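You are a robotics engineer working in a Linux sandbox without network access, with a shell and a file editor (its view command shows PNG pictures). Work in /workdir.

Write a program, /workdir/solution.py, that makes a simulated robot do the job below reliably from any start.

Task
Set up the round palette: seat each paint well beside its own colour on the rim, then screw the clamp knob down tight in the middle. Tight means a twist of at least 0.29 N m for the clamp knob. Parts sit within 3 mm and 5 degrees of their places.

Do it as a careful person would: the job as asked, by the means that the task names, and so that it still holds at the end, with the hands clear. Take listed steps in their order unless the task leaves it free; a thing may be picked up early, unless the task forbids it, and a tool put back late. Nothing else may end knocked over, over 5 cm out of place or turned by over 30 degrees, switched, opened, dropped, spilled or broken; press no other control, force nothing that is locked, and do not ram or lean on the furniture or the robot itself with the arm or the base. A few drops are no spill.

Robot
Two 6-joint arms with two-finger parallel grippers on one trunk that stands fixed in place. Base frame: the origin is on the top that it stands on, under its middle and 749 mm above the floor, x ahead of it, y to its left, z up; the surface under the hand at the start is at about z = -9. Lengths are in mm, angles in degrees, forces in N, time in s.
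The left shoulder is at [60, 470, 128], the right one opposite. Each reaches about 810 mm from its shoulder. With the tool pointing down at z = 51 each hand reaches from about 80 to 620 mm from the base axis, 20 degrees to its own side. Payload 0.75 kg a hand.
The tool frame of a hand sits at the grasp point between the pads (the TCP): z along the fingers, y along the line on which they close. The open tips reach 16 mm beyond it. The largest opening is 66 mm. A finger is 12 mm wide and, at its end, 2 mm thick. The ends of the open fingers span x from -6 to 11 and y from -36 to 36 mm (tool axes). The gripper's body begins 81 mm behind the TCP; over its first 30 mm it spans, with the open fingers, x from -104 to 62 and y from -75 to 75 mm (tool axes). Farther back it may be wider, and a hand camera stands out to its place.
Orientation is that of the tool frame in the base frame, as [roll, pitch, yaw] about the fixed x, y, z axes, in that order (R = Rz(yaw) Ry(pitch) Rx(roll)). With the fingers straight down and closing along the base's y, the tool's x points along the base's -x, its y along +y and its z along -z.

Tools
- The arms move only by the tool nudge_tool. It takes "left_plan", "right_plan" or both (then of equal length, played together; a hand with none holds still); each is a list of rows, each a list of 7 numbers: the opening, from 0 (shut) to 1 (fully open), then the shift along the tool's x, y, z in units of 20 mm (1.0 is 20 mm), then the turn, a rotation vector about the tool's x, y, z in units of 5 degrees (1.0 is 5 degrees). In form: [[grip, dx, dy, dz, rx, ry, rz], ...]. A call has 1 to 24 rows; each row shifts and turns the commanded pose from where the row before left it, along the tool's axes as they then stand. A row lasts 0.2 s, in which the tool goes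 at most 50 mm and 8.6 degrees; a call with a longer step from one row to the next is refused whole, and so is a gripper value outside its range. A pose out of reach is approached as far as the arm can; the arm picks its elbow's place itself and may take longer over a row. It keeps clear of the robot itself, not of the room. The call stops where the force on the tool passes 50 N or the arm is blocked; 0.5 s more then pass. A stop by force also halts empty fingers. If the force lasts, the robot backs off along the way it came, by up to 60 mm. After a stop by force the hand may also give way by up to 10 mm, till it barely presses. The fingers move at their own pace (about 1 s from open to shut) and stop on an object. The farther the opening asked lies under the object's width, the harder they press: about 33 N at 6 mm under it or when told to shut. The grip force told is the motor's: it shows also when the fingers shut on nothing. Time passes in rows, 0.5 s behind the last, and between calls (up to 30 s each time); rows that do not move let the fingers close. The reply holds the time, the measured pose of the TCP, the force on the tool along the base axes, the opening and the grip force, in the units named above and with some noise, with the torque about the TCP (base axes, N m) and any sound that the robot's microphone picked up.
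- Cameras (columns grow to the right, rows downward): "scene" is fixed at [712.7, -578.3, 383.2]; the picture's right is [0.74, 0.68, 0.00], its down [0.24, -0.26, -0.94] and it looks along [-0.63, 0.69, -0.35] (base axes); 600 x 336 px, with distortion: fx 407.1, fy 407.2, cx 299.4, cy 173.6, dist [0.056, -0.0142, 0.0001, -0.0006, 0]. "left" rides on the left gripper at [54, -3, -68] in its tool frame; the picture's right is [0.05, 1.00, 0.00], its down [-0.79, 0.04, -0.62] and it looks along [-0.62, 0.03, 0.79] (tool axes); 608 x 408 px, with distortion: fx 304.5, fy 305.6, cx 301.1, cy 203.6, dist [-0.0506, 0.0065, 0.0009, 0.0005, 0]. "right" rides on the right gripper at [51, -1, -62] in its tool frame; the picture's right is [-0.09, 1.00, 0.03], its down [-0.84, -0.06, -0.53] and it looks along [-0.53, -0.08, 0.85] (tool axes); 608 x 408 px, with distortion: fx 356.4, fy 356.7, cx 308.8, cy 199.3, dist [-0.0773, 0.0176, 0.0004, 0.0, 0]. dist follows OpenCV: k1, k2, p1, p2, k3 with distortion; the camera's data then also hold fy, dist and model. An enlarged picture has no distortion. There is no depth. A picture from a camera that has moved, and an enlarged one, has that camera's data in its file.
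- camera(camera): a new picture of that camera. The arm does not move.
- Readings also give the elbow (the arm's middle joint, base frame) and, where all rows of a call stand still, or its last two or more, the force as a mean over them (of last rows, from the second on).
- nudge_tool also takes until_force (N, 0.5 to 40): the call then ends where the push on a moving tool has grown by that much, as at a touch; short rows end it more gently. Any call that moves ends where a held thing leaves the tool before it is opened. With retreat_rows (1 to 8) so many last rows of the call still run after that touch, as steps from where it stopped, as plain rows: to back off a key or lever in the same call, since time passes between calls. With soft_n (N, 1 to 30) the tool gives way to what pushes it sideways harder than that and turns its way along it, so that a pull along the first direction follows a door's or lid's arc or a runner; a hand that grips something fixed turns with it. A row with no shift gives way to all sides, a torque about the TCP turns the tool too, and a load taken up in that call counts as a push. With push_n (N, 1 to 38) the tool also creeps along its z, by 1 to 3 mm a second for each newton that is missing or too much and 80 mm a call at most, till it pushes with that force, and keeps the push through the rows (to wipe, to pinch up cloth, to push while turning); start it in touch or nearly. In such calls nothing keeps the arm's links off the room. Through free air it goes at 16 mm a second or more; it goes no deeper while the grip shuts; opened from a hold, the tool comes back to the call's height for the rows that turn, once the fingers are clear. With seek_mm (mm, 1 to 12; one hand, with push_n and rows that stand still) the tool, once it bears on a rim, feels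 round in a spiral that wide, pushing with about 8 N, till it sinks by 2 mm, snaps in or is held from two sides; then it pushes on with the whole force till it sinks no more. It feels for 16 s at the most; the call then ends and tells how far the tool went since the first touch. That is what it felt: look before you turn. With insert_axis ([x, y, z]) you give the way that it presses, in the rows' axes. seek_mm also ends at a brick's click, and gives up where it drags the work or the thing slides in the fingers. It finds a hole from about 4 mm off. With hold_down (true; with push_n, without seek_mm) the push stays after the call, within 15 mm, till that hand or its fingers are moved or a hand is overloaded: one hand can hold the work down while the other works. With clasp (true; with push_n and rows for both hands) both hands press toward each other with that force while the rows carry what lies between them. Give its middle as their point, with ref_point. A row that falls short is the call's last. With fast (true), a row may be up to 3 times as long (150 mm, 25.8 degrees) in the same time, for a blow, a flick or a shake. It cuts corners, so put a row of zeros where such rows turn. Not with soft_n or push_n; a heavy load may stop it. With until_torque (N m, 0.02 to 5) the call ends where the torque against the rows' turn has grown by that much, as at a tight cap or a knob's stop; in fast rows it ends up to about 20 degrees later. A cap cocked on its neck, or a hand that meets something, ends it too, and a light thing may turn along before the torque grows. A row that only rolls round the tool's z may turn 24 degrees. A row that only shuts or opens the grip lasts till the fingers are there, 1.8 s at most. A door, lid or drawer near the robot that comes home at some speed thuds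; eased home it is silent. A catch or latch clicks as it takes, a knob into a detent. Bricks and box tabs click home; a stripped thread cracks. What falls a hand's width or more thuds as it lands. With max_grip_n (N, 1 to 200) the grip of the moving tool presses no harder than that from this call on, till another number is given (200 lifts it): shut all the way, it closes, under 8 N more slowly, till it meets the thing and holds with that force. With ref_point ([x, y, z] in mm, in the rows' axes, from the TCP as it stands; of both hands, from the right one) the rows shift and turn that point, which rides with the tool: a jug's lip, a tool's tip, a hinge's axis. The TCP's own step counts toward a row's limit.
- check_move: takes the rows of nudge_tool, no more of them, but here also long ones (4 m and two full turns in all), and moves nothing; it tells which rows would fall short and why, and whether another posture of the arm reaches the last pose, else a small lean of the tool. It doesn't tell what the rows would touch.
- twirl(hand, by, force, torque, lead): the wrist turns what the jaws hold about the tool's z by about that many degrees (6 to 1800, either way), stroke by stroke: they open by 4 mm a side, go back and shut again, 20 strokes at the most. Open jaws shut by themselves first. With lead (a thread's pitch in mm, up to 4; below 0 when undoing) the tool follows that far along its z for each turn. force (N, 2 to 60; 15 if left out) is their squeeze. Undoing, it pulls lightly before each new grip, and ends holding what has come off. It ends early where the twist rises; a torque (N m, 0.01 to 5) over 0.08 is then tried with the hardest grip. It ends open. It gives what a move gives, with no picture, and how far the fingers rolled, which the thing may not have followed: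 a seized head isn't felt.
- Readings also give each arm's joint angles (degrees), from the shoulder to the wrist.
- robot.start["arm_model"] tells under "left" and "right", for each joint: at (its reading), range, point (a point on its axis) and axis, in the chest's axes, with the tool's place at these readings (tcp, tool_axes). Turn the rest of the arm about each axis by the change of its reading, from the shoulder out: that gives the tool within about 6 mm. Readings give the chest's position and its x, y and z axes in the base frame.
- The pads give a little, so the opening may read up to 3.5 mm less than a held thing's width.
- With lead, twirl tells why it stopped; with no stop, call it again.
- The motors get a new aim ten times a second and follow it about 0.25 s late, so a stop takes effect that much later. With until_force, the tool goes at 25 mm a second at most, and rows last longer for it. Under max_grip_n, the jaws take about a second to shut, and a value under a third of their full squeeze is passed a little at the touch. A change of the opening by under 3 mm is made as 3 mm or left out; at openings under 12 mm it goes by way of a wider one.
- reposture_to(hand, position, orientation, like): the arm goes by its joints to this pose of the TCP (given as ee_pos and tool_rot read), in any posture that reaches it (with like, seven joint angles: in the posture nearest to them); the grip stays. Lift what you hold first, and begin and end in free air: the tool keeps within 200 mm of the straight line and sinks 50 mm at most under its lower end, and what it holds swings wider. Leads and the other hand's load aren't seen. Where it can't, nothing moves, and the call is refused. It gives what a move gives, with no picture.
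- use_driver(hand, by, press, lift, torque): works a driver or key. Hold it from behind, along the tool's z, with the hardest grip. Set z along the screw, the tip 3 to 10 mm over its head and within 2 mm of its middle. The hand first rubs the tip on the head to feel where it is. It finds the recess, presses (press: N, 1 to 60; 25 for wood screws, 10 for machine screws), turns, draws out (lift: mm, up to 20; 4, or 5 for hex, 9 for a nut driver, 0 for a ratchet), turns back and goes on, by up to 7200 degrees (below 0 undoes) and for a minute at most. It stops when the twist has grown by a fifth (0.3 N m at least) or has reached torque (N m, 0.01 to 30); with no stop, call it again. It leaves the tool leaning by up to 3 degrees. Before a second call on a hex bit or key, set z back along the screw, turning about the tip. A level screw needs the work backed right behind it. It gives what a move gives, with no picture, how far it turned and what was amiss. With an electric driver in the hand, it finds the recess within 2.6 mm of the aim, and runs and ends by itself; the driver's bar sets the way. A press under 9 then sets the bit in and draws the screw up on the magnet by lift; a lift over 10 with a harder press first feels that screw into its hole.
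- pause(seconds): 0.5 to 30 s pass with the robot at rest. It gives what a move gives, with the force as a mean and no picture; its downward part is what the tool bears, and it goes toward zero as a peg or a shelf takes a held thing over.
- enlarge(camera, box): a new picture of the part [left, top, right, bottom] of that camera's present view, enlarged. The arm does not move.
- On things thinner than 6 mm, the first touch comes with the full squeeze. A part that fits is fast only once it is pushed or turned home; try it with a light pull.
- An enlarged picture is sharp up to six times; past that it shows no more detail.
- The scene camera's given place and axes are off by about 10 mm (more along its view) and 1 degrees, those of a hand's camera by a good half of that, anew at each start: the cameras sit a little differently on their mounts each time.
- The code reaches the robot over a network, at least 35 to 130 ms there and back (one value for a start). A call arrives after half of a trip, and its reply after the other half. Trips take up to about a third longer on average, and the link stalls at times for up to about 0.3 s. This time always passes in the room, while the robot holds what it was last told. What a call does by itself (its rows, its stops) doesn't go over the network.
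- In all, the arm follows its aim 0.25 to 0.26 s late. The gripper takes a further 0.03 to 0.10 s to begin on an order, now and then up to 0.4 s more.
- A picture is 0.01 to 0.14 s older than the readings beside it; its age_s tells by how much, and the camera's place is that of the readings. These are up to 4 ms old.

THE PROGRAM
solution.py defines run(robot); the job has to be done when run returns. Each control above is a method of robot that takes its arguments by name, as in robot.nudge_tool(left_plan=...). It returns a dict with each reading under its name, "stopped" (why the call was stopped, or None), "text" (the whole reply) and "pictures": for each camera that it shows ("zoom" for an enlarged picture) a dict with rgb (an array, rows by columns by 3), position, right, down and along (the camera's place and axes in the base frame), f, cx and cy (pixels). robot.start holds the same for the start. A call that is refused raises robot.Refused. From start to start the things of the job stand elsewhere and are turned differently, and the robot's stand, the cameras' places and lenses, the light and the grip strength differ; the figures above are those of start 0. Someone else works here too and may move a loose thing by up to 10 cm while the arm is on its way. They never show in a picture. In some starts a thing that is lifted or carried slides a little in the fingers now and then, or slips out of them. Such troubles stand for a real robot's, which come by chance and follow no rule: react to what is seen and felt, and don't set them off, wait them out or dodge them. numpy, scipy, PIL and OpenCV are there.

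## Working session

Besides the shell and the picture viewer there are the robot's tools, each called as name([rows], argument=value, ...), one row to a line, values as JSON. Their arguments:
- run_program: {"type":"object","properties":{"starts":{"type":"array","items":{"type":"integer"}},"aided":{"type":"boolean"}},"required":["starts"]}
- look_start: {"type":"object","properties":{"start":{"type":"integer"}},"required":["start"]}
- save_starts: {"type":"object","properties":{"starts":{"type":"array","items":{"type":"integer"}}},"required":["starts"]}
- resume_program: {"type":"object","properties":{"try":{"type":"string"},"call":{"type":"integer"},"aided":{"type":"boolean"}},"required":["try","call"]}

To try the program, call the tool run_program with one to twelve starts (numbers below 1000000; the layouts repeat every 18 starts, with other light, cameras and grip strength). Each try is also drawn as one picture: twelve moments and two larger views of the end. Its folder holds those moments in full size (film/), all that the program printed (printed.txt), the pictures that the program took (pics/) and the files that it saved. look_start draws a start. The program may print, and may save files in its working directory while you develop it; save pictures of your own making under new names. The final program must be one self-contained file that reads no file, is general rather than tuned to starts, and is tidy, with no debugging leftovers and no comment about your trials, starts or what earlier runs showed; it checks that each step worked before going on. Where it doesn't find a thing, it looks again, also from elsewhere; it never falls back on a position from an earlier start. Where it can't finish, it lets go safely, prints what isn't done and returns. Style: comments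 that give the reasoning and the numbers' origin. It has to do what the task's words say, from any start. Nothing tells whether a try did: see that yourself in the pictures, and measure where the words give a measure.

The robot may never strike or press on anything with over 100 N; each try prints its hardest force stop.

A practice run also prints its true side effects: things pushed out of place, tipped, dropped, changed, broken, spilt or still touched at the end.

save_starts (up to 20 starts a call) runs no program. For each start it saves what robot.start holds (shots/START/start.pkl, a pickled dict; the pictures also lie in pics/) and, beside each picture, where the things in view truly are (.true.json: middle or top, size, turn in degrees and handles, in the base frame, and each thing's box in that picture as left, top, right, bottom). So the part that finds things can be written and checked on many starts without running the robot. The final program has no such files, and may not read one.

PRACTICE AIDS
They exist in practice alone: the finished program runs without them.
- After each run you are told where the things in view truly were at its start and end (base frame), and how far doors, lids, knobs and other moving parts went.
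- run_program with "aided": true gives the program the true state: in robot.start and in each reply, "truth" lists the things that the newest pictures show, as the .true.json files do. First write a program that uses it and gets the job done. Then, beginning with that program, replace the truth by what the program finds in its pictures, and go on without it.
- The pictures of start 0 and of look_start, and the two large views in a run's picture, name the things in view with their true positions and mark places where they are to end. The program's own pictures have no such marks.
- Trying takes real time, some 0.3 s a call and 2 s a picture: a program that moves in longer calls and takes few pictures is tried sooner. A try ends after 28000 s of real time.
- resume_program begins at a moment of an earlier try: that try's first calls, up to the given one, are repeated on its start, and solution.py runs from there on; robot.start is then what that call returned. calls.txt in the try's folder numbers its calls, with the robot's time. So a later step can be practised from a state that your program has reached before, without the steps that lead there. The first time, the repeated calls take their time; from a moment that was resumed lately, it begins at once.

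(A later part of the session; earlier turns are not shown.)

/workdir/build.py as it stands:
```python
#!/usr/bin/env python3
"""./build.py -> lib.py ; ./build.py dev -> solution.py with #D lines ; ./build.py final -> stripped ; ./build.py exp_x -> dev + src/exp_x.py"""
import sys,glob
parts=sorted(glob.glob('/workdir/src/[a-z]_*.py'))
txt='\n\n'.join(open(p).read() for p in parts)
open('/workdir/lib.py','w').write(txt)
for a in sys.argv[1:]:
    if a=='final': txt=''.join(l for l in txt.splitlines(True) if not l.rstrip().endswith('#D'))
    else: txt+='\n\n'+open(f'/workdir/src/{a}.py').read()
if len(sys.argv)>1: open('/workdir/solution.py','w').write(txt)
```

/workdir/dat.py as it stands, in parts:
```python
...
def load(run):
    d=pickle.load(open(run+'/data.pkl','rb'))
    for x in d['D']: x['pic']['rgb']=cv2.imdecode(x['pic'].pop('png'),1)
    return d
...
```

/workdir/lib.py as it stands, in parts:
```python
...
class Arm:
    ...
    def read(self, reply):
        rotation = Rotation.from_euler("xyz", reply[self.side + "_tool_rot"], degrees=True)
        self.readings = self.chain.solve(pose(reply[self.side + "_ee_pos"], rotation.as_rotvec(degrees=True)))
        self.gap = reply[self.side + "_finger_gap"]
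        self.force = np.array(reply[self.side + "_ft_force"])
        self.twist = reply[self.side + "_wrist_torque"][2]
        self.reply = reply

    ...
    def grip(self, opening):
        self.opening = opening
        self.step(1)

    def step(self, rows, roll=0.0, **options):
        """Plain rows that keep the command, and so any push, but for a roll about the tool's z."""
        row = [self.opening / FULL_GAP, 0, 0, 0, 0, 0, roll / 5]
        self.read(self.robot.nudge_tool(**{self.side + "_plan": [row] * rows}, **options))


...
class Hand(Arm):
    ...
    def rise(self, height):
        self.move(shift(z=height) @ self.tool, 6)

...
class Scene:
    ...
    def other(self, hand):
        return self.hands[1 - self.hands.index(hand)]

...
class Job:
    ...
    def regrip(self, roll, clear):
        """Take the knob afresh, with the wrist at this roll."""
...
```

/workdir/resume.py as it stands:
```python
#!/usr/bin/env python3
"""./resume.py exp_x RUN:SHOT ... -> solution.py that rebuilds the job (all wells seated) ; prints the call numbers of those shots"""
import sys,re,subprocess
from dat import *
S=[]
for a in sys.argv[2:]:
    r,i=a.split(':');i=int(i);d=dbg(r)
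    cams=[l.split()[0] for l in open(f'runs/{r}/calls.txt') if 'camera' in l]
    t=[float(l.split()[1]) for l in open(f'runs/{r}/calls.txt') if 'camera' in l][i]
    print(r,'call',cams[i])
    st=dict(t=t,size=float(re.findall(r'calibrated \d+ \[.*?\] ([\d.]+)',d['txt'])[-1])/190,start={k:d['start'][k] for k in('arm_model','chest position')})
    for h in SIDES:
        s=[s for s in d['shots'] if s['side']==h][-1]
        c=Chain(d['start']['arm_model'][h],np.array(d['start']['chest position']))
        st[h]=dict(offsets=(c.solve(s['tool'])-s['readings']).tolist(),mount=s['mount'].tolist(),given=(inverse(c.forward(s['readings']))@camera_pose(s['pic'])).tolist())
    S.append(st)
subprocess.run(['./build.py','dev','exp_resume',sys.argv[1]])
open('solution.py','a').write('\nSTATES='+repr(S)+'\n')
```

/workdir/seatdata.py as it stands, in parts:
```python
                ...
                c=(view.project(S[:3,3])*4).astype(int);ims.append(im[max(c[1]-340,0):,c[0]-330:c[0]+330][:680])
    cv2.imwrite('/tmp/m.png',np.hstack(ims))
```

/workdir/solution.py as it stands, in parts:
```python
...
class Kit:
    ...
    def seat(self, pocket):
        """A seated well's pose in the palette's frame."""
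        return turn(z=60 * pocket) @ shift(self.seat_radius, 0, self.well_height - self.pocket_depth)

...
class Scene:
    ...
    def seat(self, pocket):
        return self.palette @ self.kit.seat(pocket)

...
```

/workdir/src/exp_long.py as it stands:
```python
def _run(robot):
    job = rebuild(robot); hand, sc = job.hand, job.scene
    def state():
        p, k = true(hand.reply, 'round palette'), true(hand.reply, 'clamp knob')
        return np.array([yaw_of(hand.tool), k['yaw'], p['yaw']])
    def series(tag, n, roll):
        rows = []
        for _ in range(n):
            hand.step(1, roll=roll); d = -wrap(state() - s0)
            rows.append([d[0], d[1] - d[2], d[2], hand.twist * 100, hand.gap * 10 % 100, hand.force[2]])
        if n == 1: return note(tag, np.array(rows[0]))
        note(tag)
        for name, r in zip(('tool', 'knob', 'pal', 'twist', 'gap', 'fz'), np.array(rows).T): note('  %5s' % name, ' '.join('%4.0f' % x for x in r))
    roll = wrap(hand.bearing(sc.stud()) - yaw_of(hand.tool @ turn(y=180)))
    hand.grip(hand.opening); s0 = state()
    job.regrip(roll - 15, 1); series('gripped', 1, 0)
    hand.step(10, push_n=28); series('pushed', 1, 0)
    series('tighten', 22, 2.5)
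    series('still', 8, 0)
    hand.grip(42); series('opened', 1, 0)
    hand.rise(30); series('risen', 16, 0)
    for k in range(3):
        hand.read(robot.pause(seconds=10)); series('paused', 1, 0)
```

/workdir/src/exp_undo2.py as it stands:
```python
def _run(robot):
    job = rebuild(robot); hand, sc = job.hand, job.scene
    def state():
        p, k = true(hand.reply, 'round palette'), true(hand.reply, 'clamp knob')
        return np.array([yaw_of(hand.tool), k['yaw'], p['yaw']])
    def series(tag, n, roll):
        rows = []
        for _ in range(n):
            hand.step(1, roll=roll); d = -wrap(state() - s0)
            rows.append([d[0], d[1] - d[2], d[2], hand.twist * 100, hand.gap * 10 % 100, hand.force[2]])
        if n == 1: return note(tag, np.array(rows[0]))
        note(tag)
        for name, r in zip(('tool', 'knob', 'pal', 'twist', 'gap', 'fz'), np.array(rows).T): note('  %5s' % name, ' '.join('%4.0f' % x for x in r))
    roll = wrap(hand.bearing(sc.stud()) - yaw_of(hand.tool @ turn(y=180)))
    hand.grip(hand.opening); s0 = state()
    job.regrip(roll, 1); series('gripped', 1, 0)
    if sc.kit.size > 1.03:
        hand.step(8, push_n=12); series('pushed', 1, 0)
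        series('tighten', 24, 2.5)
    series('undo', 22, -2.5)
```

run_program(starts=[2,9], aided=true)

```text
start 2: the program ran to its end; ended at 429 s after 201 calls; force stops 0; side effects: the hand isn't clear of wheel knob; picture: runs/032_start2/film.png
truly, at the start (base frame, mm): round palette middle [274.0, 63.0, 14.0], turned -84.0 degrees; scarlet paint well middle [257.0, 247.0, 7.0], turned 158.0 degrees; gamboge paint well middle [204.0, -105.0, 7.0], turned -102.0 degrees; lemon yellow paint well middle [335.0, 350.0, 7.0], turned 23.0 degrees; phthalo blue paint well middle [457.0, 136.0, 1.0], turned 38.0 degrees; ultramarine paint well middle [286.0, -231.0, 7.0], turned -3.0 degrees; permanent rose paint well middle [323.0, -121.0, 7.0], turned -120.0 degrees; clamp knob middle [87.0, -287.0, 2.0], turned 21.0 degrees; knob tray middle [264.0, -175.0, -2.0], turned -95.0 degrees; well tray middle [321.0, 303.0, -2.0], turned -100.0 degrees
truly, at the end (base frame, mm): round palette middle [279.0, 66.0, 14.0], turned 12.0 degrees; scarlet paint well middle [257.0, 247.0, 7.0], turned 158.0 degrees; gamboge paint well middle [204.0, -105.0, 7.0], turned -102.0 degrees; lemon yellow paint well middle [335.0, 350.0, 7.0], turned 23.0 degrees; phthalo blue paint well middle [457.0, 136.0, 1.0], turned 38.0 degrees; ultramarine paint well middle [286.0, -231.0, 7.0], turned -3.0 degrees; permanent rose paint well middle [323.0, -121.0, 7.0], turned -120.0 degrees; clamp knob middle [279.0, 66.0, 37.0], turned 161.0 degrees; well tray middle [321.0, 303.0, -2.0], turned -100.0 degrees; knob tray middle [264.0, -175.0, -2.0], turned -95.0 degrees

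start 9: the program ran to its end; ended at 383 s after 181 calls; force stops 0; side effects: the hand isn't clear of wheel knob; picture: runs/032_start9/film.png
truly, at the start (base frame, mm): round palette middle [176.0, 40.0, 17.0], turned 106.0 degrees; scarlet paint well middle [90.0, 200.0, 10.0], turned 40.0 degrees; gamboge paint well middle [304.0, -137.0, 10.0], turned -31.0 degrees; lemon yellow paint well middle [148.0, 322.0, 10.0], turned -2.0 degrees; phthalo blue paint well middle [16.0, -94.0, 4.0], turned -82.0 degrees; ultramarine paint well middle [224.0, -240.0, 10.0], turned 140.0 degrees; permanent rose paint well middle [196.0, 221.0, 10.0], turned -137.0 degrees; clamp knob middle [219.0, 340.0, 11.0], turned 32.0 degrees; well tray middle [240.0, -196.0, 0.0], turned 91.0 degrees; knob tray middle [139.0, 265.0, 0.0], turned 99.0 degrees
truly, at the end (base frame, mm): round palette middle [175.0, 31.0, 17.0], turned 86.0 degrees; scarlet paint well middle [90.0, 200.0, 10.0], turned 40.0 degrees; gamboge paint well middle [304.0, -137.0, 10.0], turned -31.0 degrees; lemon yellow paint well middle [148.0, 323.0, 10.0], turned -2.0 degrees; phthalo blue paint well middle [16.0, -94.0, 4.0], turned -82.0 degrees; ultramarine paint well middle [224.0, -240.0, 10.0], turned 140.0 degrees; permanent rose paint well middle [196.0, 221.0, 10.0], turned -137.0 degrees; clamp knob middle [175.0, 31.0, 42.0], turned -144.0 degrees; knob tray middle [139.0, 265.0, 0.0], turned 99.0 degrees; well tray middle [240.0, -196.0, 0.0], turned 91.0 degrees
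```

```bash
cd /workdir && for s in 2 9; do sed -n '/== the clamp knob/,$p' runs/032_start$s/notes.txt | grep -v -E "hold|spot|palette|regrip|held" | cut -c5-100; done; python3 - <<'E'
import pickle
D=pickle.load(open('/workdir/runs/023_start9/dbg.pkl','rb'))
for n,k,o,s in D['log']:
    if 'until_torque' in k:
        t={t['name']:t for t in o['truth']}; print((t['clamp knob']['yaw']-t['round palette']['yaw'])%360,t['clamp knob']['foot_top_z'],end='; ')
E
```

```text
 == the clamp knob right 26.02 [ 1.2  0.7 26.8] lean 12.00 pocket None spare 370.94 57.50
   at [ 0.3 -0.3 -1.2 -0.3  0.1  0.0] [ 2.1 -0.8  2.4]
   K 0 8 [-1.8 -0.6  5.1] 0.32 [ 2.6  8.4 -2.1]
   K 0 3 [-1.6  0.3  4.1] 0.42 [ 5.5 14.3 -0.1]
   K 0 -4 [-1.6  0.2  1.0] 0.88 [-0.4  0.7  4.9]
   K seek [-0.5 -1.6 -2.0] None
 TRUE -36.00 [33.0, 54.0] [-9.0, 36.0]
   stroke 102.64 26.20 0.19 [ -4.7 -15.5  -1.7] None
 TRUE 219.00 [33.0, 54.0] [-9.0, 36.0]
   knob [ 1.1  0.1 -2.2] 0.83 1.00 -22.64
   stroke 156.88 26.20 0.16 [ 7.5 18.0  1.2] None
 TRUE -76.00 [32.0, 53.0] [-9.0, 36.0]
   knob [ 0.6  0.1 -4.0] 0.88 0.93 -32.33
   stroke 157.53 26.50 0.16 [ 2.2  4.1 -2.4] None
 TRUE -12.00 [31.0, 52.0] [-9.0, 36.0]
   knob [ 0.7 -0.1 -4.8] 0.89 0.88 -44.04
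   stroke 157.04 26.50 0.16 [ 5.9 11.3  0.7] None
 TRUE 56.00 [30.0, 51.0] [-9.0, 36.0]
   knob [ 0.4 -0.1 -6.1] 0.97 0.92 -44.08
   stroke 157.23 26.20 0.14 [1.1 3.6 0.1] None
 TRUE 118.00 [29.0, 50.0] [-9.0, 36.0]
   knob [ 0.5 -0.1 -6.9] 0.82 0.91 -44.11
   stroke 157.87 25.50 0.13 [ 4.7 12.8 -2.4] None
 TRUE 190.00 [28.0, 49.0] [-9.0, 36.0]
   knob [ 0.6  0.1 -7.7] 0.82 0.89 -44.14
   stroke 158.35 26.20 0.10 [ 3.6  8.1 -3.2] None
 TRUE 265.00 [27.0, 48.0] [-9.0, 36.0]
   knob [ 0.5  0.1 -8.8] 0.87 0.91 -49.42
   stroke 158.10 25.80 0.15 [-0.6 -3.7 -5.4] None
 TRUE 149.00 [27.0, 48.0] [-9.0, 36.0]
   knob [ 0.5 -0.0 -9.2] 0.82 0.86 -44.43
   stroke -140.95 26.20 -0.40 [ 4.2 11.7  4.1] stopped in row 4 (right hand): the torque grew by
 TRUE 150.00 [27.0, 48.0] [-9.0, 36.0]
   knob [ 0.6  0.1 -9.4] 0.87 0.88 -44.07
   stroke -140.14 25.80 -0.24 [1.4 3.9 1.5] stopped in row 3 (right hand): the torque grew by th
 TRUE 149.00 [27.0, 48.0] [-9.0, 36.0]
   knob [ 0.5  0.1 -9.0] 0.78 0.90 -48.69
 tighten
    tool    1    4    7    9   11   13   15   18   21   23
    knob    0    0    0    0    1    1    1    1    1    1
     pal   -0   -0   -0   -0   -0   -0   -0   -0   -0   -0
   twist   31   20   14   40   55   61   71   61   62   53
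      fz   25   27   27   22   22   21   23   23   21   21
   knob [ 0.6  0.0 -9.2] 0.83 0.80 -47.96
 TRUE 149.00 [27.0, 48.0] [-9.0, 36.0]
 paused [24.2  1.0 -0.0 -1.0  0.6]
 paused [24.2  1.0 -0.0 -3.0  0.5]
 == the clamp knob left 0.11 [ 1.7 -1.0 26.1] lean 0.00 pocket None spare 373.01 138.12
   at [-0.9 -0.2 -0.6  0.1 -0.1  0.1] [ 2.4 -0.1  3.4]
   K 0 8 [-2.3 -1.9  8.6] 0.22 [-0.1 -0.5 -3.4]
   K 0 3 [-1.7  0.3  4.9] 0.45 [ 0.2 -2.4  2.3]
   K 0 -4 [-2.5  1.1  0.6] 0.68 [ 0.3 -4.7 10.5]
   K seek [-0.1  0.2 -2.9] None
 TRUE -107.00 [37.0, 60.0] [-7.0, 41.0]
   stroke -165.52 27.50 0.13 [-1.3 -7.4  1.0] None
 TRUE -272.00 [37.0, 59.0] [-7.0, 41.0]
   knob [ 0.9  0.0 -3.3] 0.98 0.78 -14.20
   stroke -157.73 28.20 0.06 [ 1.3 -7.9 -3.4] None
 TRUE -219.00 [36.0, 58.0] [-7.0, 41.0]
   knob [ 0.8 -0.1 -4.5] 0.94 0.86 -14.47
   stroke -157.99 27.50 0.09 [ 2.0 -8.6 -0.8] None
 TRUE -168.00 [35.0, 57.0] [-7.0, 41.0]
   knob [ 0.7  0.0 -5.6] 0.98 0.78 -14.85
   stroke -157.54 27.50 0.09 [ 0.6 -3.0 -5.7] None
 TRUE -114.00 [34.0, 56.0] [-7.0, 41.0]
   knob [ 0.8  0.0 -6.7] 0.96 0.80 -15.12
   stroke -157.34 27.80 0.10 [-0.2 -4.5 -2.8] None
 TRUE -57.00 [32.0, 55.0] [-7.0, 41.0]
   knob [ 0.7  0.1 -7.6] 0.96 0.79 -18.66
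   stroke -158.00 28.20 0.08 [ 3.0 -7.7 -0.2] None
 TRUE -4.00 [31.0, 54.0] [-7.0, 41.0]
   knob [ 0.6  0.1 -8.7] 0.96 0.77 -19.24
   stroke -68.50 27.80 -0.15 [ 0.2  1.2 -0.2] stopped in row 6 (left hand): the torque grew by t
 TRUE -225.00 [31.0, 53.0] [-7.0, 41.0]
   knob [ 0.7  0.0 -9.5] 0.96 0.80 -18.96
   stroke 142.16 27.50 -0.30 [ 1.1 -3.1  1.7] stopped in row 3 (left hand): the torque grew by t
 TRUE -225.00 [31.0, 53.0] [-7.0, 41.0]
   knob [ 0.3  0.1 -9.3] 0.96 0.78 -22.61
 tighten
    tool    1    5    6    8   11   13   15   18   20   22
    knob    1    4    5    5    5    5    5    5    5    5
     pal   -0   -0   -0    1    3    5    7    9   11   12
   twist   38   26   78   92   91   99   99  101  100   96
      fz   28   30   29   28   28   27   26   24   25   26
   knob [ 0.6  0.0 -9.5] 0.98 0.76 -34.39
 TRUE -230.00 [31.0, 53.0] [-7.0, 41.0]
 paused [24.1  5.0 12.0  1.0 -5.2]
 paused [24.1  5.0 12.0  1.0 -5.3]
76.0 [37.0, 59.0]; 255.0 [36.0, 59.0]; 128.0 [36.0, 58.0]; 310.0 [35.0, 58.0]; 184.0 [35.0, 57.0]; 4.0 [34.0, 57.0]; 238.0 [34.0, 56.0]; 58.0 [33.0, 56.0]; 291.0 [32.0, 55.0]; 110.0 [32.0, 55.0]; 341.0 [31.0, 54.0]; 162.0 [31.0, 53.0]; 111.0 [31.0, 53.0]; 
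```

```bash
cd /workdir
for r in 022_start2 022_start7 022_start13; do echo $r; grep -E "TWIST| K |stroke" runs/$r/notes.txt | cut -c5-170 | tail -16 | grep -v None; done; for r in 024_start2 024_start9 024_start13; do echo $r; grep -E " K |stroke" runs/$r/notes.txt | cut -c5-60 | tr '\n' ';'; echo; done
```

```text
022_start2
   K 2 2 [0.0 2.0 3.9] 0.21 [ 1.5  1.6 -4.7]
   K 2 -5 [-0.9 -0.1  0.7] 0.62 [1.1 2.3 3.1]
   K seek [-0.6 -1.3 -2.4] 6.9, 0.0, 68.4, 2.9, 60.8, -8.7]
   stroke 67.94 26.20 -0.35 [ 2.0 -3.1  3.0] stopped in row 12 (left hand): the torque grew by the amount asked; the commanded pose is now the measured one
   TWIST 18 [12.0 25.0 26.0 35.0 31.0 39.0 37.0 26.0 26.0 25.0] 26.50 [-1.6  0.8 18.9]
   TWIST 18 [12.0 17.0 13.0 20.0 18.0 -4.0 16.0 17.0 19.0 27.0] 25.80 [-4.9  5.9 13.9]
   TWIST 22 [22.0 23.0 22.0 16.0 14.0 13.0 18.0 14.0 14.0 13.0] 26.20 [-4.5  4.4 17.0]
   TWIST 26 [18.0 32.0 21.0 22.0 26.0 20.0 29.0 19.0 29.0 32.0] 26.50 [-5.4  8.0 19.7]
]   TWIST 30 [12.0 26.0 31.0 53.0 61.0 65.0] 26.20 [-5.2  8.1 27.6]
022_start7
]   K 1 -5 [ 0.1  0.6 -2.6] 0.38 [-0.2  3.3  6.2]
]   stroke 147.31 30.30 -0.43 [ 1.9 -2.1  3.1] stopped in row 2 (left hand): the torque grew by the amount asked; the commanded pose is now the measured one
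]   TWIST 18 [23.0 18.0 36.0 27.0 40.0 36.0 24.0 40.0 38.0 23.0] 30.30 [-1.0  1.7 13.2]
]   TWIST 18 [22.0 26.0 25.0 25.0 41.0 34.0 26.0 35.0 44.0 40.0] 29.70 [-2.2  3.1 15.0]
]   TWIST 22 [37.0 46.0 49.0 47.0 53.0 35.0 34.0 40.0 46.0 44.0] 30.00 [-1.4 -0.2 17.4]
]   TWIST 26 [42.0 33.0 35.0 40.0 40.0 42.0 49.0 33.0 35.0 29.0] 30.00 [-1.1  0.5 20.5]
]   TWIST 30 [35.0 45.0 42.0 42.0 53.0 46.0 48.0 39.0 45.0 43.0] 30.00 [-2.5  0.1 23.0]
]   TWIST 30 [64.0 41.0 49.0] 30.00 [-2.4  5.7 25.9]
022_start13
   K 2 -5 [-1.4  1.6  0.5] 0.57 [ 3.7  6.6 10.6]
   K seek [ 0.3 -0.8 -2.8] .7, 0.0, 56.9, 4.2, 81.1, -3.7]
   stroke -139.29 28.30 -0.30 [-3.4 -5.0 -1.8] stopped in row 3 (right hand): the torque grew by the amount asked; the commanded pose is now the measured one
   TWIST 18 [18.0 26.0 31.0 40.0 39.0 41.0 39.0 32.0 33.0 32.0] 28.60 [-2.2 -8.6 14.3]
   TWIST 18 [13.0 20.0 30.0 42.0 36.0 41.0 49.0 42.0 42.0 46.0] 28.50 [-1.0 -4.1 13.8]
   TWIST 22 [24.0 20.0 21.0 14.0  3.0  4.0 14.0  8.0 29.0 31.0] 28.20 [ 3.6  2.6 16.6]
   TWIST 26 [39.0 28.0 30.0 14.0 16.0 19.0  4.0  3.0 20.0 20.0] 28.00 [ 2.8  1.0 22.2]
   TWIST 30 [40.0 47.0 40.0 38.0 29.0 23.0 14.0 18.0 -2.0 13.0] 28.20 [ 4.7  4.3 28.7]
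   TWIST 30 [49.0 62.0 73.0] 28.20 [ 1.9 -3.1 24.7]
024_start2
   K 0 8 [-2.5  0.3  6.4] 0.13 [ 4.3  8.2 -2.3];   K 0 3 [-2.5 -1.0  3.4] 0.37 [ 4.9 11.9 -1.7];   K 0 -4 [ 1.9 -0.4 -2.4] 0.29 [0.7 4.9 4.8];   stroke 101.33 25.80 0.15 [ -5.2 -18.2  -5.0] None;   stroke -157.44 26.20 0.14 [ 6.6 -9.7  0.3] None;   stroke -157.91 25.80 0.14 [ 4.5 -9.1  0.7] None;   stroke -157.96 26.20 0.13 [ 5.5 -8.0 -1.3] None;   stroke -156.92 26.50 0.15 [ 2.6 -6.1 -3.5] None;   stroke -157.90 26.50 0.14 [ 3.5 -5.6 -1.3] None;   stroke -157.37 25.80 0.13 [  7.1 -11.0  -2.0] None;   stroke 107.00 25.80 -0.39 [ 1.5 -2.7  1.4] stopped in;   stroke 134.25 26.50 -0.26 [ 1.5 -1.8  2.3] stopped in;
024_start9
   K 0 8 [-3.2 -0.7  9.5] 0.55 [ 0.5  0.8 -4.3];   K 0 3 [-1.6  0.5  4.2] 0.55 [ 2.0 -2.8  1.8];   K 0 -4 [-1.0 -0.0  0.1] 0.38 [ 1.0 -1.0  8.7];   K seek [-0.3  0.8 -3.5] stopped in row 2 (left hand):;   stroke -165.56 28.20 0.08 [  1.3 -11.7  -9.6] None;   stroke -157.75 27.50 0.10 [ 1.0 -6.6 -1.6] None;   stroke -157.36 27.50 0.07 [ 1.7 -8.9  1.1] None;   stroke -157.21 28.20 0.10 [ 0.7 -4.4 -1.5] None;   stroke -157.92 28.20 0.11 [ 1.4 -7.6 -0.2] None;   stroke -158.09 27.50 0.10 [ 1.5 -6.1 -4.5] None;   stroke -81.00 27.50 -0.28 [-0.7 -1.1  0.2] stopped in;
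024_start13
   K 0 8 [-0.6  2.3  3.8] 0.17 [ 6.9 14.5  0.4];   K 0 3 [-0.3  1.2  3.9] 0.12 [ 7.7 14.3 -0.4];   K 0 -4 [-0.9  1.1  0.6] 0.53 [0.5 0.2 4.4];   K seek [-0.2 -1.1 -2.7] None;   stroke 162.79 28.30 0.17 [4.6 8.4 1.9] None;   stroke 157.30 29.00 0.15 [ 7.4 14.2  1.6] None;   stroke 157.29 28.80 0.14 [ 6.2 10.8  1.5] None;   stroke 157.19 28.30 0.08 [2.0 5.1 0.3] None;   stroke 157.14 28.30 0.12 [ 5.0  9.3 -2.0] None;   stroke 157.13 28.60 0.12 [-2.5 -2.7 -5.4] None;   stroke 156.65 28.20 0.22 [ 6.4 10.4 -1.4] None;   stroke -140.90 28.20 -0.35 [0.8 5.1 0.6] stopped in r;
```

```bash
cd /workdir && python3 - <<'E'
s=open('/workdir/src/exp_undo2.py').read()
s=s[:s.index("    if sc.kit.size")]+'''    Z = []
    def snaps(tag):
        for k in range(5):
            Z.append((tag, robot.enlarge(camera=hand.side, box=[154, 10, 454, 210])['pictures']['zoom']['rgb']))
        pickle.dump(Z, open('zoom.pkl', 'wb'))
    hand.step(10, push_n=28)
    series('tighten', 12, 5)
    hand.grip(66); hand.rise(30); hand.step(5); snaps('tight')
    sc.other(hand).rise(30); series('holder off', 1, 0); snaps('free')
    for k in range(7):
        hand.read(robot.pause(seconds=20)); series('paused', 1, 0)
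    snaps('end')
'''
open('/workdir/src/exp_long.py','w').write(s.replace("job.regrip(roll, 1)","job.regrip(roll - 15, 1)"))
E
./resume.py exp_long 024_start7:119 024_start2:90 024_start13:95 024_start9:95 >/dev/null
```

```text
(no output)
```

resume_program(try="024_start9", call=384, aided=true)

```text
start 9: the program ran to its end; ended at 762 s after 61 calls; force stops 0; side effects: the hand isn't clear of wheel base; picture: runs/033_start9/film.png
truly, at the start (base frame, mm): round palette middle [176.0, 40.0, 17.0], turned 106.0 degrees; scarlet paint well middle [90.0, 200.0, 10.0], turned 40.0 degrees; gamboge paint well middle [304.0, -137.0, 10.0], turned -31.0 degrees; lemon yellow paint well middle [148.0, 322.0, 10.0], turned -2.0 degrees; phthalo blue paint well middle [16.0, -94.0, 4.0], turned -82.0 degrees; ultramarine paint well middle [224.0, -240.0, 10.0], turned 140.0 degrees; permanent rose paint well middle [196.0, 221.0, 10.0], turned -137.0 degrees; clamp knob middle [219.0, 340.0, 11.0], turned 32.0 degrees; well tray middle [240.0, -196.0, 0.0], turned 91.0 degrees; knob tray middle [139.0, 265.0, 0.0], turned 99.0 degrees
truly, at the end (base frame, mm): round palette middle [175.0, 40.0, 17.0], turned 105.0 degrees; scarlet paint well middle [133.0, 51.0, 20.0], turned 75.0 degrees; gamboge paint well middle [164.0, 81.0, 20.0], turned 15.0 degrees; lemon yellow paint well middle [206.0, 71.0, 20.0], turned -44.0 degrees; phthalo blue paint well middle [217.0, 28.0, 20.0], turned -105.0 degrees; ultramarine paint well middle [186.0, -2.0, 20.0], turned -165.0 degrees; permanent rose paint well middle [145.0, 9.0, 20.0], turned 136.0 degrees; clamp knob middle [175.0, 40.0, 42.0], turned -172.0 degrees; well tray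 middle [240.0, -196.0, 0.0], turned 91.0 degrees; knob tray middle [139.0, 265.0, 0.0], turned 99.0 degrees
```

```bash
cd /workdir && cat runs/033_start9/notes.txt | cut -c4- | tail -15; python3 - <<'E'
import pickle,numpy as np,cv2
Z=pickle.load(open('/workdir/runs/033_start9/zoom.pkl','rb'));print(Z[0][1].shape)
L=[]
for t in ('tight','free','end'):
    A=np.array([cv2.GaussianBlur(z.astype(np.float32),(0,0),1.0) for k,z in Z if k==t]);A/=A.mean((1,2,3),keepdims=True)/A.mean()
    if t=='tight': L.append(A[0][...,::-1])
    L.append(np.repeat(A.mean(3).std(0)[...,None]*30,3,2))
im=np.vstack([np.hstack(L[:2]),np.hstack(L[2:])]).clip(0,255).astype(np.uint8)
cv2.imwrite('/tmp/m.png',cv2.resize(im,(1200,int(1200*im.shape[0]/im.shape[1])),interpolation=cv2.INTER_AREA))
E
```

```text
 tighten
    tool  -12   -7   -2    3    8   13   17   22   28   33   38   43
    knob    1    5    8   11   13   16   18   21   24   26   27   29
     pal   -0   -0   -0   -0   -0   -0   -0   -0   -0   -0   -0   -0
   twist   33   45   56   67   78   69   87   84   64   64   70   86
     gap   75   75   75   75   75   78   78   82   82   78   78   72
      fz   29   28   30   30   31   30   32   32   29   35   35   31
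 holder off [44.5 30.0 -0.0 -3.0 59.0 -4.0]
 paused [44.5 30.0 -0.0  0.0 59.0 -4.2]
 paused [44.5 30.0 -0.0 -1.0 59.0 -4.4]
 paused [44.5 30.0 -0.0 -2.0 59.0 -3.4]
 paused [44.5 30.0 -0.0 -1.0 59.0 -4.4]
 paused [44.5 30.0 -0.0 -2.0 59.0 -4.0]
 paused [44.5 30.0 -0.0 -1.0 59.0 -4.1]
 paused [44.5 30.0 -0.0 -2.0 59.0 -5.0]
(410, 608, 3)
```

View /tmp/m.png

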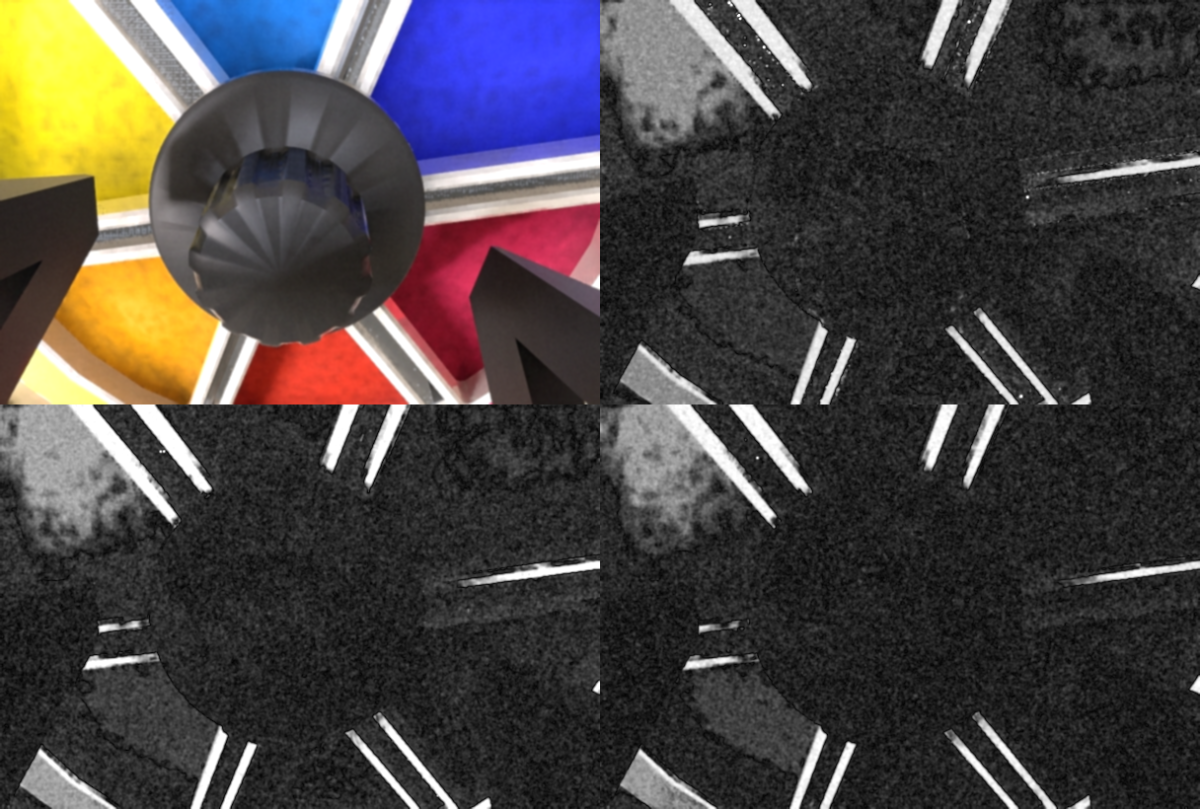

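```bash
cd /workdir
grep -n -E "stroke| knob " runs/032_start9/notes.txt | tail -7 | cut -c1-70; python3 - <<'E'
s=open('/workdir/src/exp_undo2.py').read()
s=s[:s.index("    roll = wrap")].replace("job.hand, job.scene","job.hand, job.scene; sc.wells = []")+'''    hand.grip(hand.opening); s0 = state()
    job.regrip(-150, 2); hand.step(20, roll=10); hand.step(8, push_n=25); series('near', 1, 0)
    for k in range(60):
        hand.step(1, roll=1)
        if hand.twist > 0.17: series('t', 1, 0)
        if hand.twist > LIMIT: break
    series('undo', N, -STEP)
    hand.grip(66); hand.rise(80); series('end', 1, 0)
'''
open('/workdir/src/exp_long.py','w').write(s)
E
./resume.py exp_long 032_start9:31; echo 'LIMIT,N,STEP=0.24,8,8' >> solution.py
```

```text
61:[31]   knob [ 0.6  0.1 -8.7] 0.96 0.77 -19.24
63:[31]   stroke -68.50 27.80 -0.15 [ 0.2  1.2 -0.2] stopped in row 6 
66:[32]   knob [ 0.7  0.0 -9.5] 0.96 0.80 -18.96
68:[32]   stroke 142.16 27.50 -0.30 [ 1.1 -3.1  1.7] stopped in row 3 
71:[33]   knob [ 0.3  0.1 -9.3] 0.96 0.78 -22.61
75:[33]    knob    1    4    5    5    5    5    5    5    5    5
80:[34]   knob [ 0.6  0.0 -9.5] 0.98 0.76 -34.39
032_start9 call 142
```

resume_program(try="032_start9", call=142, aided=true)

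```text
start 9: the program ran to its end; ended at 330 s after 31 calls; force stops 0; side effects: wheel knob was turned back after it was tightened; picture: runs/034_start9/film.png
truly, at the start (base frame, mm): round palette middle [176.0, 40.0, 17.0], turned 106.0 degrees; scarlet paint well middle [90.0, 200.0, 10.0], turned 40.0 degrees; gamboge paint well middle [304.0, -137.0, 10.0], turned -31.0 degrees; lemon yellow paint well middle [148.0, 322.0, 10.0], turned -2.0 degrees; phthalo blue paint well middle [16.0, -94.0, 4.0], turned -82.0 degrees; ultramarine paint well middle [224.0, -240.0, 10.0], turned 140.0 degrees; permanent rose paint well middle [196.0, 221.0, 10.0], turned -137.0 degrees; clamp knob middle [219.0, 340.0, 11.0], turned 32.0 degrees; well tray middle [240.0, -196.0, 0.0], turned 91.0 degrees; knob tray middle [139.0, 265.0, 0.0], turned 99.0 degrees
truly, at the end (base frame, mm): round palette middle [171.0, 40.0, 17.0], turned 100.0 degrees; scarlet paint well middle [90.0, 200.0, 10.0], turned 40.0 degrees; gamboge paint well middle [304.0, -137.0, 10.0], turned -31.0 degrees; lemon yellow paint well middle [148.0, 323.0, 10.0], turned -2.0 degrees; phthalo blue paint well middle [16.0, -94.0, 4.0], turned -82.0 degrees; ultramarine paint well middle [224.0, -240.0, 10.0], turned 140.0 degrees; permanent rose paint well middle [196.0, 221.0, 10.0], turned -137.0 degrees; clamp knob middle [171.0, 40.0, 42.0], turned -49.0 degrees; knob tray middle [139.0, 265.0, 0.0], turned 99.0 degrees; well tray middle [240.0, -196.0, 0.0], turned 91.0 degrees
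```

```bash
cd /workdir && cat runs/034_start9/notes.txt | cut -c4- | grep -v -E "gap|fz"; echo 'LIMIT,N,STEP=0.7,8,2' >> solution.py
```

```text
   palette [-1.2 -0.8 -2.2  0.1  0.1 -0.2] 0.80 0.96
   knob [ 0.7  0.0 -8.6] 0.93 0.78 160.79
   regrip left 27.80 [ 1.1 -1.8  4.1] 8.59
 near [-160.3 -156.0    1.0   16.0   75.0   28.7]
 t [-159.6 -156.0    1.0   10.0   75.0   29.4]
 t [-158.7 -155.0    1.0   28.0   75.0   28.7]
 undo
    tool -165 -173  179  171  163  155  147  139
    knob -161 -169 -178  175  167  159  151  143
     pal    1    1    1    1    1    1    1    1
   twist   -5   -1  -11   -5  -11   -8  -11  -10
 end [138.2 145.0   1.0  -4.0  59.0  -4.1]
```

resume_program(try="032_start9", call=142, aided=true)

```text
start 9: the program ran to its end; ended at 364 s after 75 calls; force stops 0; side effects: none; picture: runs/035_start9/film.png
truly, at the start (base frame, mm): round palette middle [176.0, 40.0, 17.0], turned 106.0 degrees; scarlet paint well middle [90.0, 200.0, 10.0], turned 40.0 degrees; gamboge paint well middle [304.0, -137.0, 10.0], turned -31.0 degrees; lemon yellow paint well middle [148.0, 322.0, 10.0], turned -2.0 degrees; phthalo blue paint well middle [16.0, -94.0, 4.0], turned -82.0 degrees; ultramarine paint well middle [224.0, -240.0, 10.0], turned 140.0 degrees; permanent rose paint well middle [196.0, 221.0, 10.0], turned -137.0 degrees; clamp knob middle [219.0, 340.0, 11.0], turned 32.0 degrees; well tray middle [240.0, -196.0, 0.0], turned 91.0 degrees; knob tray middle [139.0, 265.0, 0.0], turned 99.0 degrees
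truly, at the end (base frame, mm): round palette middle [170.0, 39.0, 17.0], turned 100.0 degrees; scarlet paint well middle [90.0, 200.0, 10.0], turned 40.0 degrees; gamboge paint well middle [304.0, -137.0, 10.0], turned -31.0 degrees; lemon yellow paint well middle [148.0, 323.0, 10.0], turned -2.0 degrees; phthalo blue paint well middle [16.0, -94.0, 4.0], turned -82.0 degrees; ultramarine paint well middle [224.0, -240.0, 10.0], turned 140.0 degrees; permanent rose paint well middle [196.0, 221.0, 10.0], turned -137.0 degrees; clamp knob middle [170.0, 39.0, 42.0], turned -116.0 degrees; knob tray middle [139.0, 265.0, 0.0], turned 99.0 degrees; well tray middle [240.0, -196.0, 0.0], turned 91.0 degrees
```

```bash
cd /workdir && cat runs/035_start9/notes.txt | cut -c4- | grep -v -E "gap|fz"
```

```text
   palette [-1.0 -0.7 -2.8  0.2  0.1 -0.2] 0.79 0.97
   knob [ 0.8  0.1 -8.7] 0.98 0.80 160.80
   regrip left 27.80 [-0.7  4.8  2.3] 8.65
 near [-160.6 -156.0    1.0   10.0   75.0   28.7]
 t [-159.8 -156.0    1.0   16.0   75.0   29.6]
 t [-158.8 -155.0    1.0   16.0   75.0   26.7]
 t [-157.8 -154.0    1.0   18.0   75.0   25.8]
 t [-156.9 -153.0    1.0   22.0   75.0   26.4]
 t [-156.3 -152.0    1.0   26.0   75.0   28.6]
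 t [-155.2 -151.0    1.0   27.0   75.0   29.5]
 t [-154.2 -150.0    1.0   30.0   75.0   29.9]
 t [-153.2 -149.0    1.0   34.0   75.0   30.1]
 t [-152.2 -148.0    1.0   35.0   75.0   29.7]
 t [-151.2 -147.0    1.0   33.0   75.0   29.4]
 t [-150.2 -146.0    1.0   33.0   75.0   30.7]
 t [-149.3 -145.0    1.0   33.0   75.0   30.2]
 t [-148.4 -144.0    1.0   37.0   75.0   29.2]
 t [-147.5 -143.0    1.0   37.0   75.0   29.6]
 t [-146.5 -142.0    1.0   34.0   75.0   30.0]
 t [-145.5 -141.0    1.0   40.0   75.0   30.6]
 t [-144.4 -140.0    1.0   36.0   75.0   29.2]
 t [-143.3 -139.0    1.0   36.0   75.0   29.3]
 t [-142.0 -138.0    1.0   29.0   75.0   27.6]
 t [-141.2 -137.0    1.0   40.0   75.0   29.4]
 t [-139.9 -136.0    1.0   32.0   75.0   28.2]
 t [-139.0 -135.0    1.0   32.0   75.0   26.8]
 t [-138.6 -135.0    1.0   59.0   75.0   28.9]
 t [-137.8 -135.0    1.0   72.0   75.0   28.3]
 undo
    tool -138 -139 -141 -143 -145 -147 -149 -151
    knob -135 -136 -138 -140 -142 -144 -146 -148
     pal    1    1    1    1    1    1    1    1
   twist    6  -26  -30  -30  -28  -28  -28  -22
 end [-152.0 -148.0    1.0    2.0   59.0   -5.2]
```

```bash
cd /workdir
grep -n -E "stroke| knob " runs/024_start9/notes.txt | grep -B3 stopped | cut -c1-70; python3 - <<'E'
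s=open('/workdir/src/exp_undo2.py').read()
s=s[:s.index("    roll = wrap")].replace("job.hand, job.scene","job.hand, job.scene; sc.wells = sc.wells if hand.reply['time_s'] > 400 else []")+'''    hand.grip(hand.opening); s0 = state()
    job.regrip(-150, 2); hand.step(18, roll=10); s0 -= [180, 180, 0]
    if sc.wells: hand.step(8, push_n=25)
    series('near', 1, 0)
    series('tighten', 36, 2)
'''
open('/workdir/src/exp_long.py','w').write(s)
E
./resume.py exp_long 032_start9:31 024_start9:93
```

```text
217:[92]   knob [ 0.8 -0.1 -7.5] 0.96 0.78 -14.54
219:[92]   stroke -158.09 27.50 0.10 [ 1.5 -6.1 -4.5] None
221:[93]   knob [ 0.8 -0.1 -8.9] 0.98 0.77 -14.35
223:[93]   stroke -81.00 27.50 -0.28 [-0.7 -1.1  0.2] stopped in row 8
032_start9 call 142
024_start9 call 359
```

resume_program(try="032_start9", call=142, aided=true)

```text
start 9: the program ran to its end; ended at 340 s after 51 calls; force stops 0; side effects: wheel knob is still touched; picture: runs/036_start9/film.png
truly, at the start (base frame, mm): round palette middle [176.0, 40.0, 17.0], turned 106.0 degrees; scarlet paint well middle [90.0, 200.0, 10.0], turned 40.0 degrees; gamboge paint well middle [304.0, -137.0, 10.0], turned -31.0 degrees; lemon yellow paint well middle [148.0, 322.0, 10.0], turned -2.0 degrees; phthalo blue paint well middle [16.0, -94.0, 4.0], turned -82.0 degrees; ultramarine paint well middle [224.0, -240.0, 10.0], turned 140.0 degrees; permanent rose paint well middle [196.0, 221.0, 10.0], turned -137.0 degrees; clamp knob middle [219.0, 340.0, 11.0], turned 32.0 degrees; well tray middle [240.0, -196.0, 0.0], turned 91.0 degrees; knob tray middle [139.0, 265.0, 0.0], turned 99.0 degrees
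truly, at the end (base frame, mm): round palette middle [172.0, 39.0, 17.0], turned 93.0 degrees; scarlet paint well middle [90.0, 200.0, 10.0], turned 40.0 degrees; gamboge paint well middle [304.0, -137.0, 10.0], turned -31.0 degrees; lemon yellow paint well middle [148.0, 323.0, 10.0], turned -2.0 degrees; phthalo blue paint well middle [16.0, -94.0, 4.0], turned -82.0 degrees; ultramarine paint well middle [224.0, -240.0, 10.0], turned 140.0 degrees; permanent rose paint well middle [196.0, 221.0, 10.0], turned -137.0 degrees; clamp knob middle [172.0, 39.0, 42.0], turned -137.0 degrees; knob tray middle [139.0, 265.0, 0.0], turned 99.0 degrees; well tray middle [240.0, -196.0, 0.0], turned 91.0 degrees
```

resume_program(try="024_start9", call=359, aided=true)

```text
start 9: the program ran to its end; ended at 582 s after 52 calls; force stops 0; side effects: wheel knob is still touched; picture: runs/037_start9/film.png
truly, at the start (base frame, mm): round palette middle [176.0, 40.0, 17.0], turned 106.0 degrees; scarlet paint well middle [90.0, 200.0, 10.0], turned 40.0 degrees; gamboge paint well middle [304.0, -137.0, 10.0], turned -31.0 degrees; lemon yellow paint well middle [148.0, 322.0, 10.0], turned -2.0 degrees; phthalo blue paint well middle [16.0, -94.0, 4.0], turned -82.0 degrees; ultramarine paint well middle [224.0, -240.0, 10.0], turned 140.0 degrees; permanent rose paint well middle [196.0, 221.0, 10.0], turned -137.0 degrees; clamp knob middle [219.0, 340.0, 11.0], turned 32.0 degrees; well tray middle [240.0, -196.0, 0.0], turned 91.0 degrees; knob tray middle [139.0, 265.0, 0.0], turned 99.0 degrees
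truly, at the end (base frame, mm): round palette middle [175.0, 39.0, 17.0], turned 105.0 degrees; scarlet paint well middle [133.0, 51.0, 20.0], turned 75.0 degrees; gamboge paint well middle [165.0, 81.0, 20.0], turned 15.0 degrees; lemon yellow paint well middle [206.0, 69.0, 20.0], turned -44.0 degrees; phthalo blue paint well middle [217.0, 27.0, 20.0], turned -105.0 degrees; ultramarine paint well middle [186.0, -2.0, 20.0], turned -165.0 degrees; permanent rose paint well middle [145.0, 9.0, 20.0], turned 136.0 degrees; clamp knob middle [175.0, 39.0, 42.0], turned -159.0 degrees; knob tray middle [139.0, 265.0, 0.0], turned 99.0 degrees; well tray middle [240.0, -196.0, 0.0], turned 91.0 degrees
```

```bash
cd /workdir && cat runs/036_start9/notes.txt runs/037_start9/notes.txt| cut -c4- | grep -v -E "gap|fz|tool|palette" | sed 's/  */ /g'
```

```text
 knob [ 0.8 0.1 -8.7] 0.98 0.80 160.80
 regrip left 27.80 [-0.7 4.8 2.3] 8.65
 near [-0.5 1.0 -0.0 10.0 78.0 2.9]
 tighten
 knob 3 5 7 9 11 13 15 17 19 21 22 24 26 28 30 32 34 36 38 40 42 43 45 45 46 46 46 46 45 46 45 46 46 46 46 46
 pal -0 -0 -0 -0 -0 -0 -0 -0 -0 -0 1 1 1 1 1 1 1 1 1 1 1 1 1 2 3 4 5 6 7 7 8 8 8 8 8 8
 twist 12 16 11 12 7 9 10 6 13 16 19 15 18 21 19 21 29 28 26 29 32 31 54 53 51 53 47 49 53 51 44 44 41 36 31 26
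 knob [ 0.5 -0.1 -8.8] 1.00 0.76 165.11
 regrip left 27.50 [ 2.0 -1.8 4.9] 8.76
 near [-0.3 -6.0 -0.0 3.0 75.0 26.6]
 tighten
 knob -4 -2 0 1 4 6 8 10 12 13 16 18 20 22 24 25 28 29 32 33 35 38 39 41 43 45 46 48 50 51 53 55 57 59 61 63
 pal -0 -0 -0 -0 -0 -0 -0 -0 -0 -0 -0 -0 -0 -0 -0 -0 -0 -0 -0 -0 -0 -0 -0 -0 -0 -0 -0 -0 -0 -0 -0 -0 -0 -0 -0 -0
 twist 14 14 16 14 8 12 11 13 14 11 14 12 14 10 11 15 13 18 14 11 16 16 16 17 26 22 31 27 30 38 39 47 50 58 60 54
```

```bash
cd /workdir
python3 - <<'E'
s=open('/workdir/src/exp_undo2.py').read()
s=s[:s.index("    job.regrip(roll, 1)")]+'''    for k in range(5):
        job.regrip(roll - 15, 1); series('gripped', 1, 0)
        hand.step(10, push_n=(28, 28, 28, 8, 36)[k])
        series('tighten', 12, 5)
        hand.grip(55); hand.rise(14)
    job.regrip(roll + 45, 1); series('undo', 12, -5)
'''
open('/workdir/src/exp_long.py','w').write(s)
E
./resume.py exp_long 024_start9:95
```

```text
024_start9 call 384
```

resume_program(try="024_start9", call=384, aided=true)

```text
start 9: the program ran to its end; ended at 714 s after 140 calls; force stops 1, the hardest at 57 N; side effects: wheel knob is still touched; picture: runs/038_start9/film.png
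truly, at the start (base frame, mm): round palette middle [176.0, 40.0, 17.0], turned 106.0 degrees; scarlet paint well middle [90.0, 200.0, 10.0], turned 40.0 degrees; gamboge paint well middle [304.0, -137.0, 10.0], turned -31.0 degrees; lemon yellow paint well middle [148.0, 322.0, 10.0], turned -2.0 degrees; phthalo blue paint well middle [16.0, -94.0, 4.0], turned -82.0 degrees; ultramarine paint well middle [224.0, -240.0, 10.0], turned 140.0 degrees; permanent rose paint well middle [196.0, 221.0, 10.0], turned -137.0 degrees; clamp knob middle [219.0, 340.0, 11.0], turned 32.0 degrees; well tray middle [240.0, -196.0, 0.0], turned 91.0 degrees; knob tray middle [139.0, 265.0, 0.0], turned 99.0 degrees
truly, at the end (base frame, mm): round palette middle [178.0, 41.0, 17.0], turned 126.0 degrees; scarlet paint well middle [135.0, 35.0, 20.0], turned 96.0 degrees; gamboge paint well middle [153.0, 75.0, 20.0], turned 37.0 degrees; lemon yellow paint well middle [194.0, 81.0, 20.0], turned -24.0 degrees; phthalo blue paint well middle [221.0, 45.0, 20.0], turned -83.0 degrees; ultramarine paint well middle [204.0, 6.0, 20.0], turned -144.0 degrees; permanent rose paint well middle [161.0, 1.0, 20.0], turned 157.0 degrees; clamp knob middle [178.0, 41.0, 42.0], turned -143.0 degrees; well tray middle [240.0, -196.0, 0.0], turned 91.0 degrees; knob tray middle [139.0, 265.0, 0.0], turned 99.0 degrees
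```

```bash
cd /workdir && cat runs/038_start9/notes.txt | cut -c4- | grep -v -E "gap|fz|tool|palette|regrip|tighten" | sed 's/  */ /g'
```

```text
 knob [ 0.5 0.2 -9.2] 0.88 0.94 164.87
 gripped [-15.0 0.0 -0.0 2.0 75.0 0.3]
 knob 1 4 7 10 13 15 17 20 23 25 27 29
 pal -0 -0 -0 -0 -0 -0 -0 -0 -0 -0 -0 -0
 twist 42 51 61 66 76 83 67 76 86 81 74 90
 knob [ 0.5 0.3 -9.7] 0.91 0.79 164.92
 gripped [-15.3 28.0 -0.0 -13.0 75.0 -0.1]
 knob 27 29 31 32 33 34 35 36 37 38 39 39
 pal -0 -0 -0 -0 -0 -0 -0 -1 -1 -1 -2 -2
 twist 54 63 61 70 72 60 68 84 92 73 75 83
 knob [ 0.7 0.5 -9.7] 0.90 0.81 166.72
 gripped [-15.2 34.0 -2.0 0.0 78.0 2.7]
 knob 33 34 36 37 38 39 40 40 42 43 44 46
 pal -2 -2 -2 -2 -2 -2 -2 -2 -2 -2 -2 -3
 twist 70 69 77 61 62 67 65 75 91 95 94 73
 knob [ 0.5 0.4 -9.8] 0.98 0.78 167.42
 gripped [-15.1 41.0 -3.0 -2.0 82.0 1.3]
 knob 38 37 39 40 42 43 43 44 44 45 47 48
 pal -3 -3 -3 -3 -3 -3 -3 -3 -3 -3 -3 -3
 twist 13 32 56 67 72 48 48 42 65 78 80 60
 knob [ 0.4 0.4 -9.7] 0.90 0.86 166.04
 gripped [-15.3 40.0 -1.0 2.0 82.0 0.5]
 knob 38 39 39 41 42 43 44 45 44 45 45 45
 pal -1 -1 -1 -1 -1 -1 -1 -1 -1 1 5 10
 twist 46 31 69 85 77 74 86 77 -19 36 50 48
 knob [ 0.0 0.4 -10.1] 0.90 0.91 153.84
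 undo
 knob 42 41 39 37 36 34 33 30 29 27 25 22
 pal 10 8 6 3 -1 -4 -7 -10 -13 -16 -19 -21
 twist -33 -37 -30 -38 -29 -37 -39 -31 -25 -47 -30 -47
```

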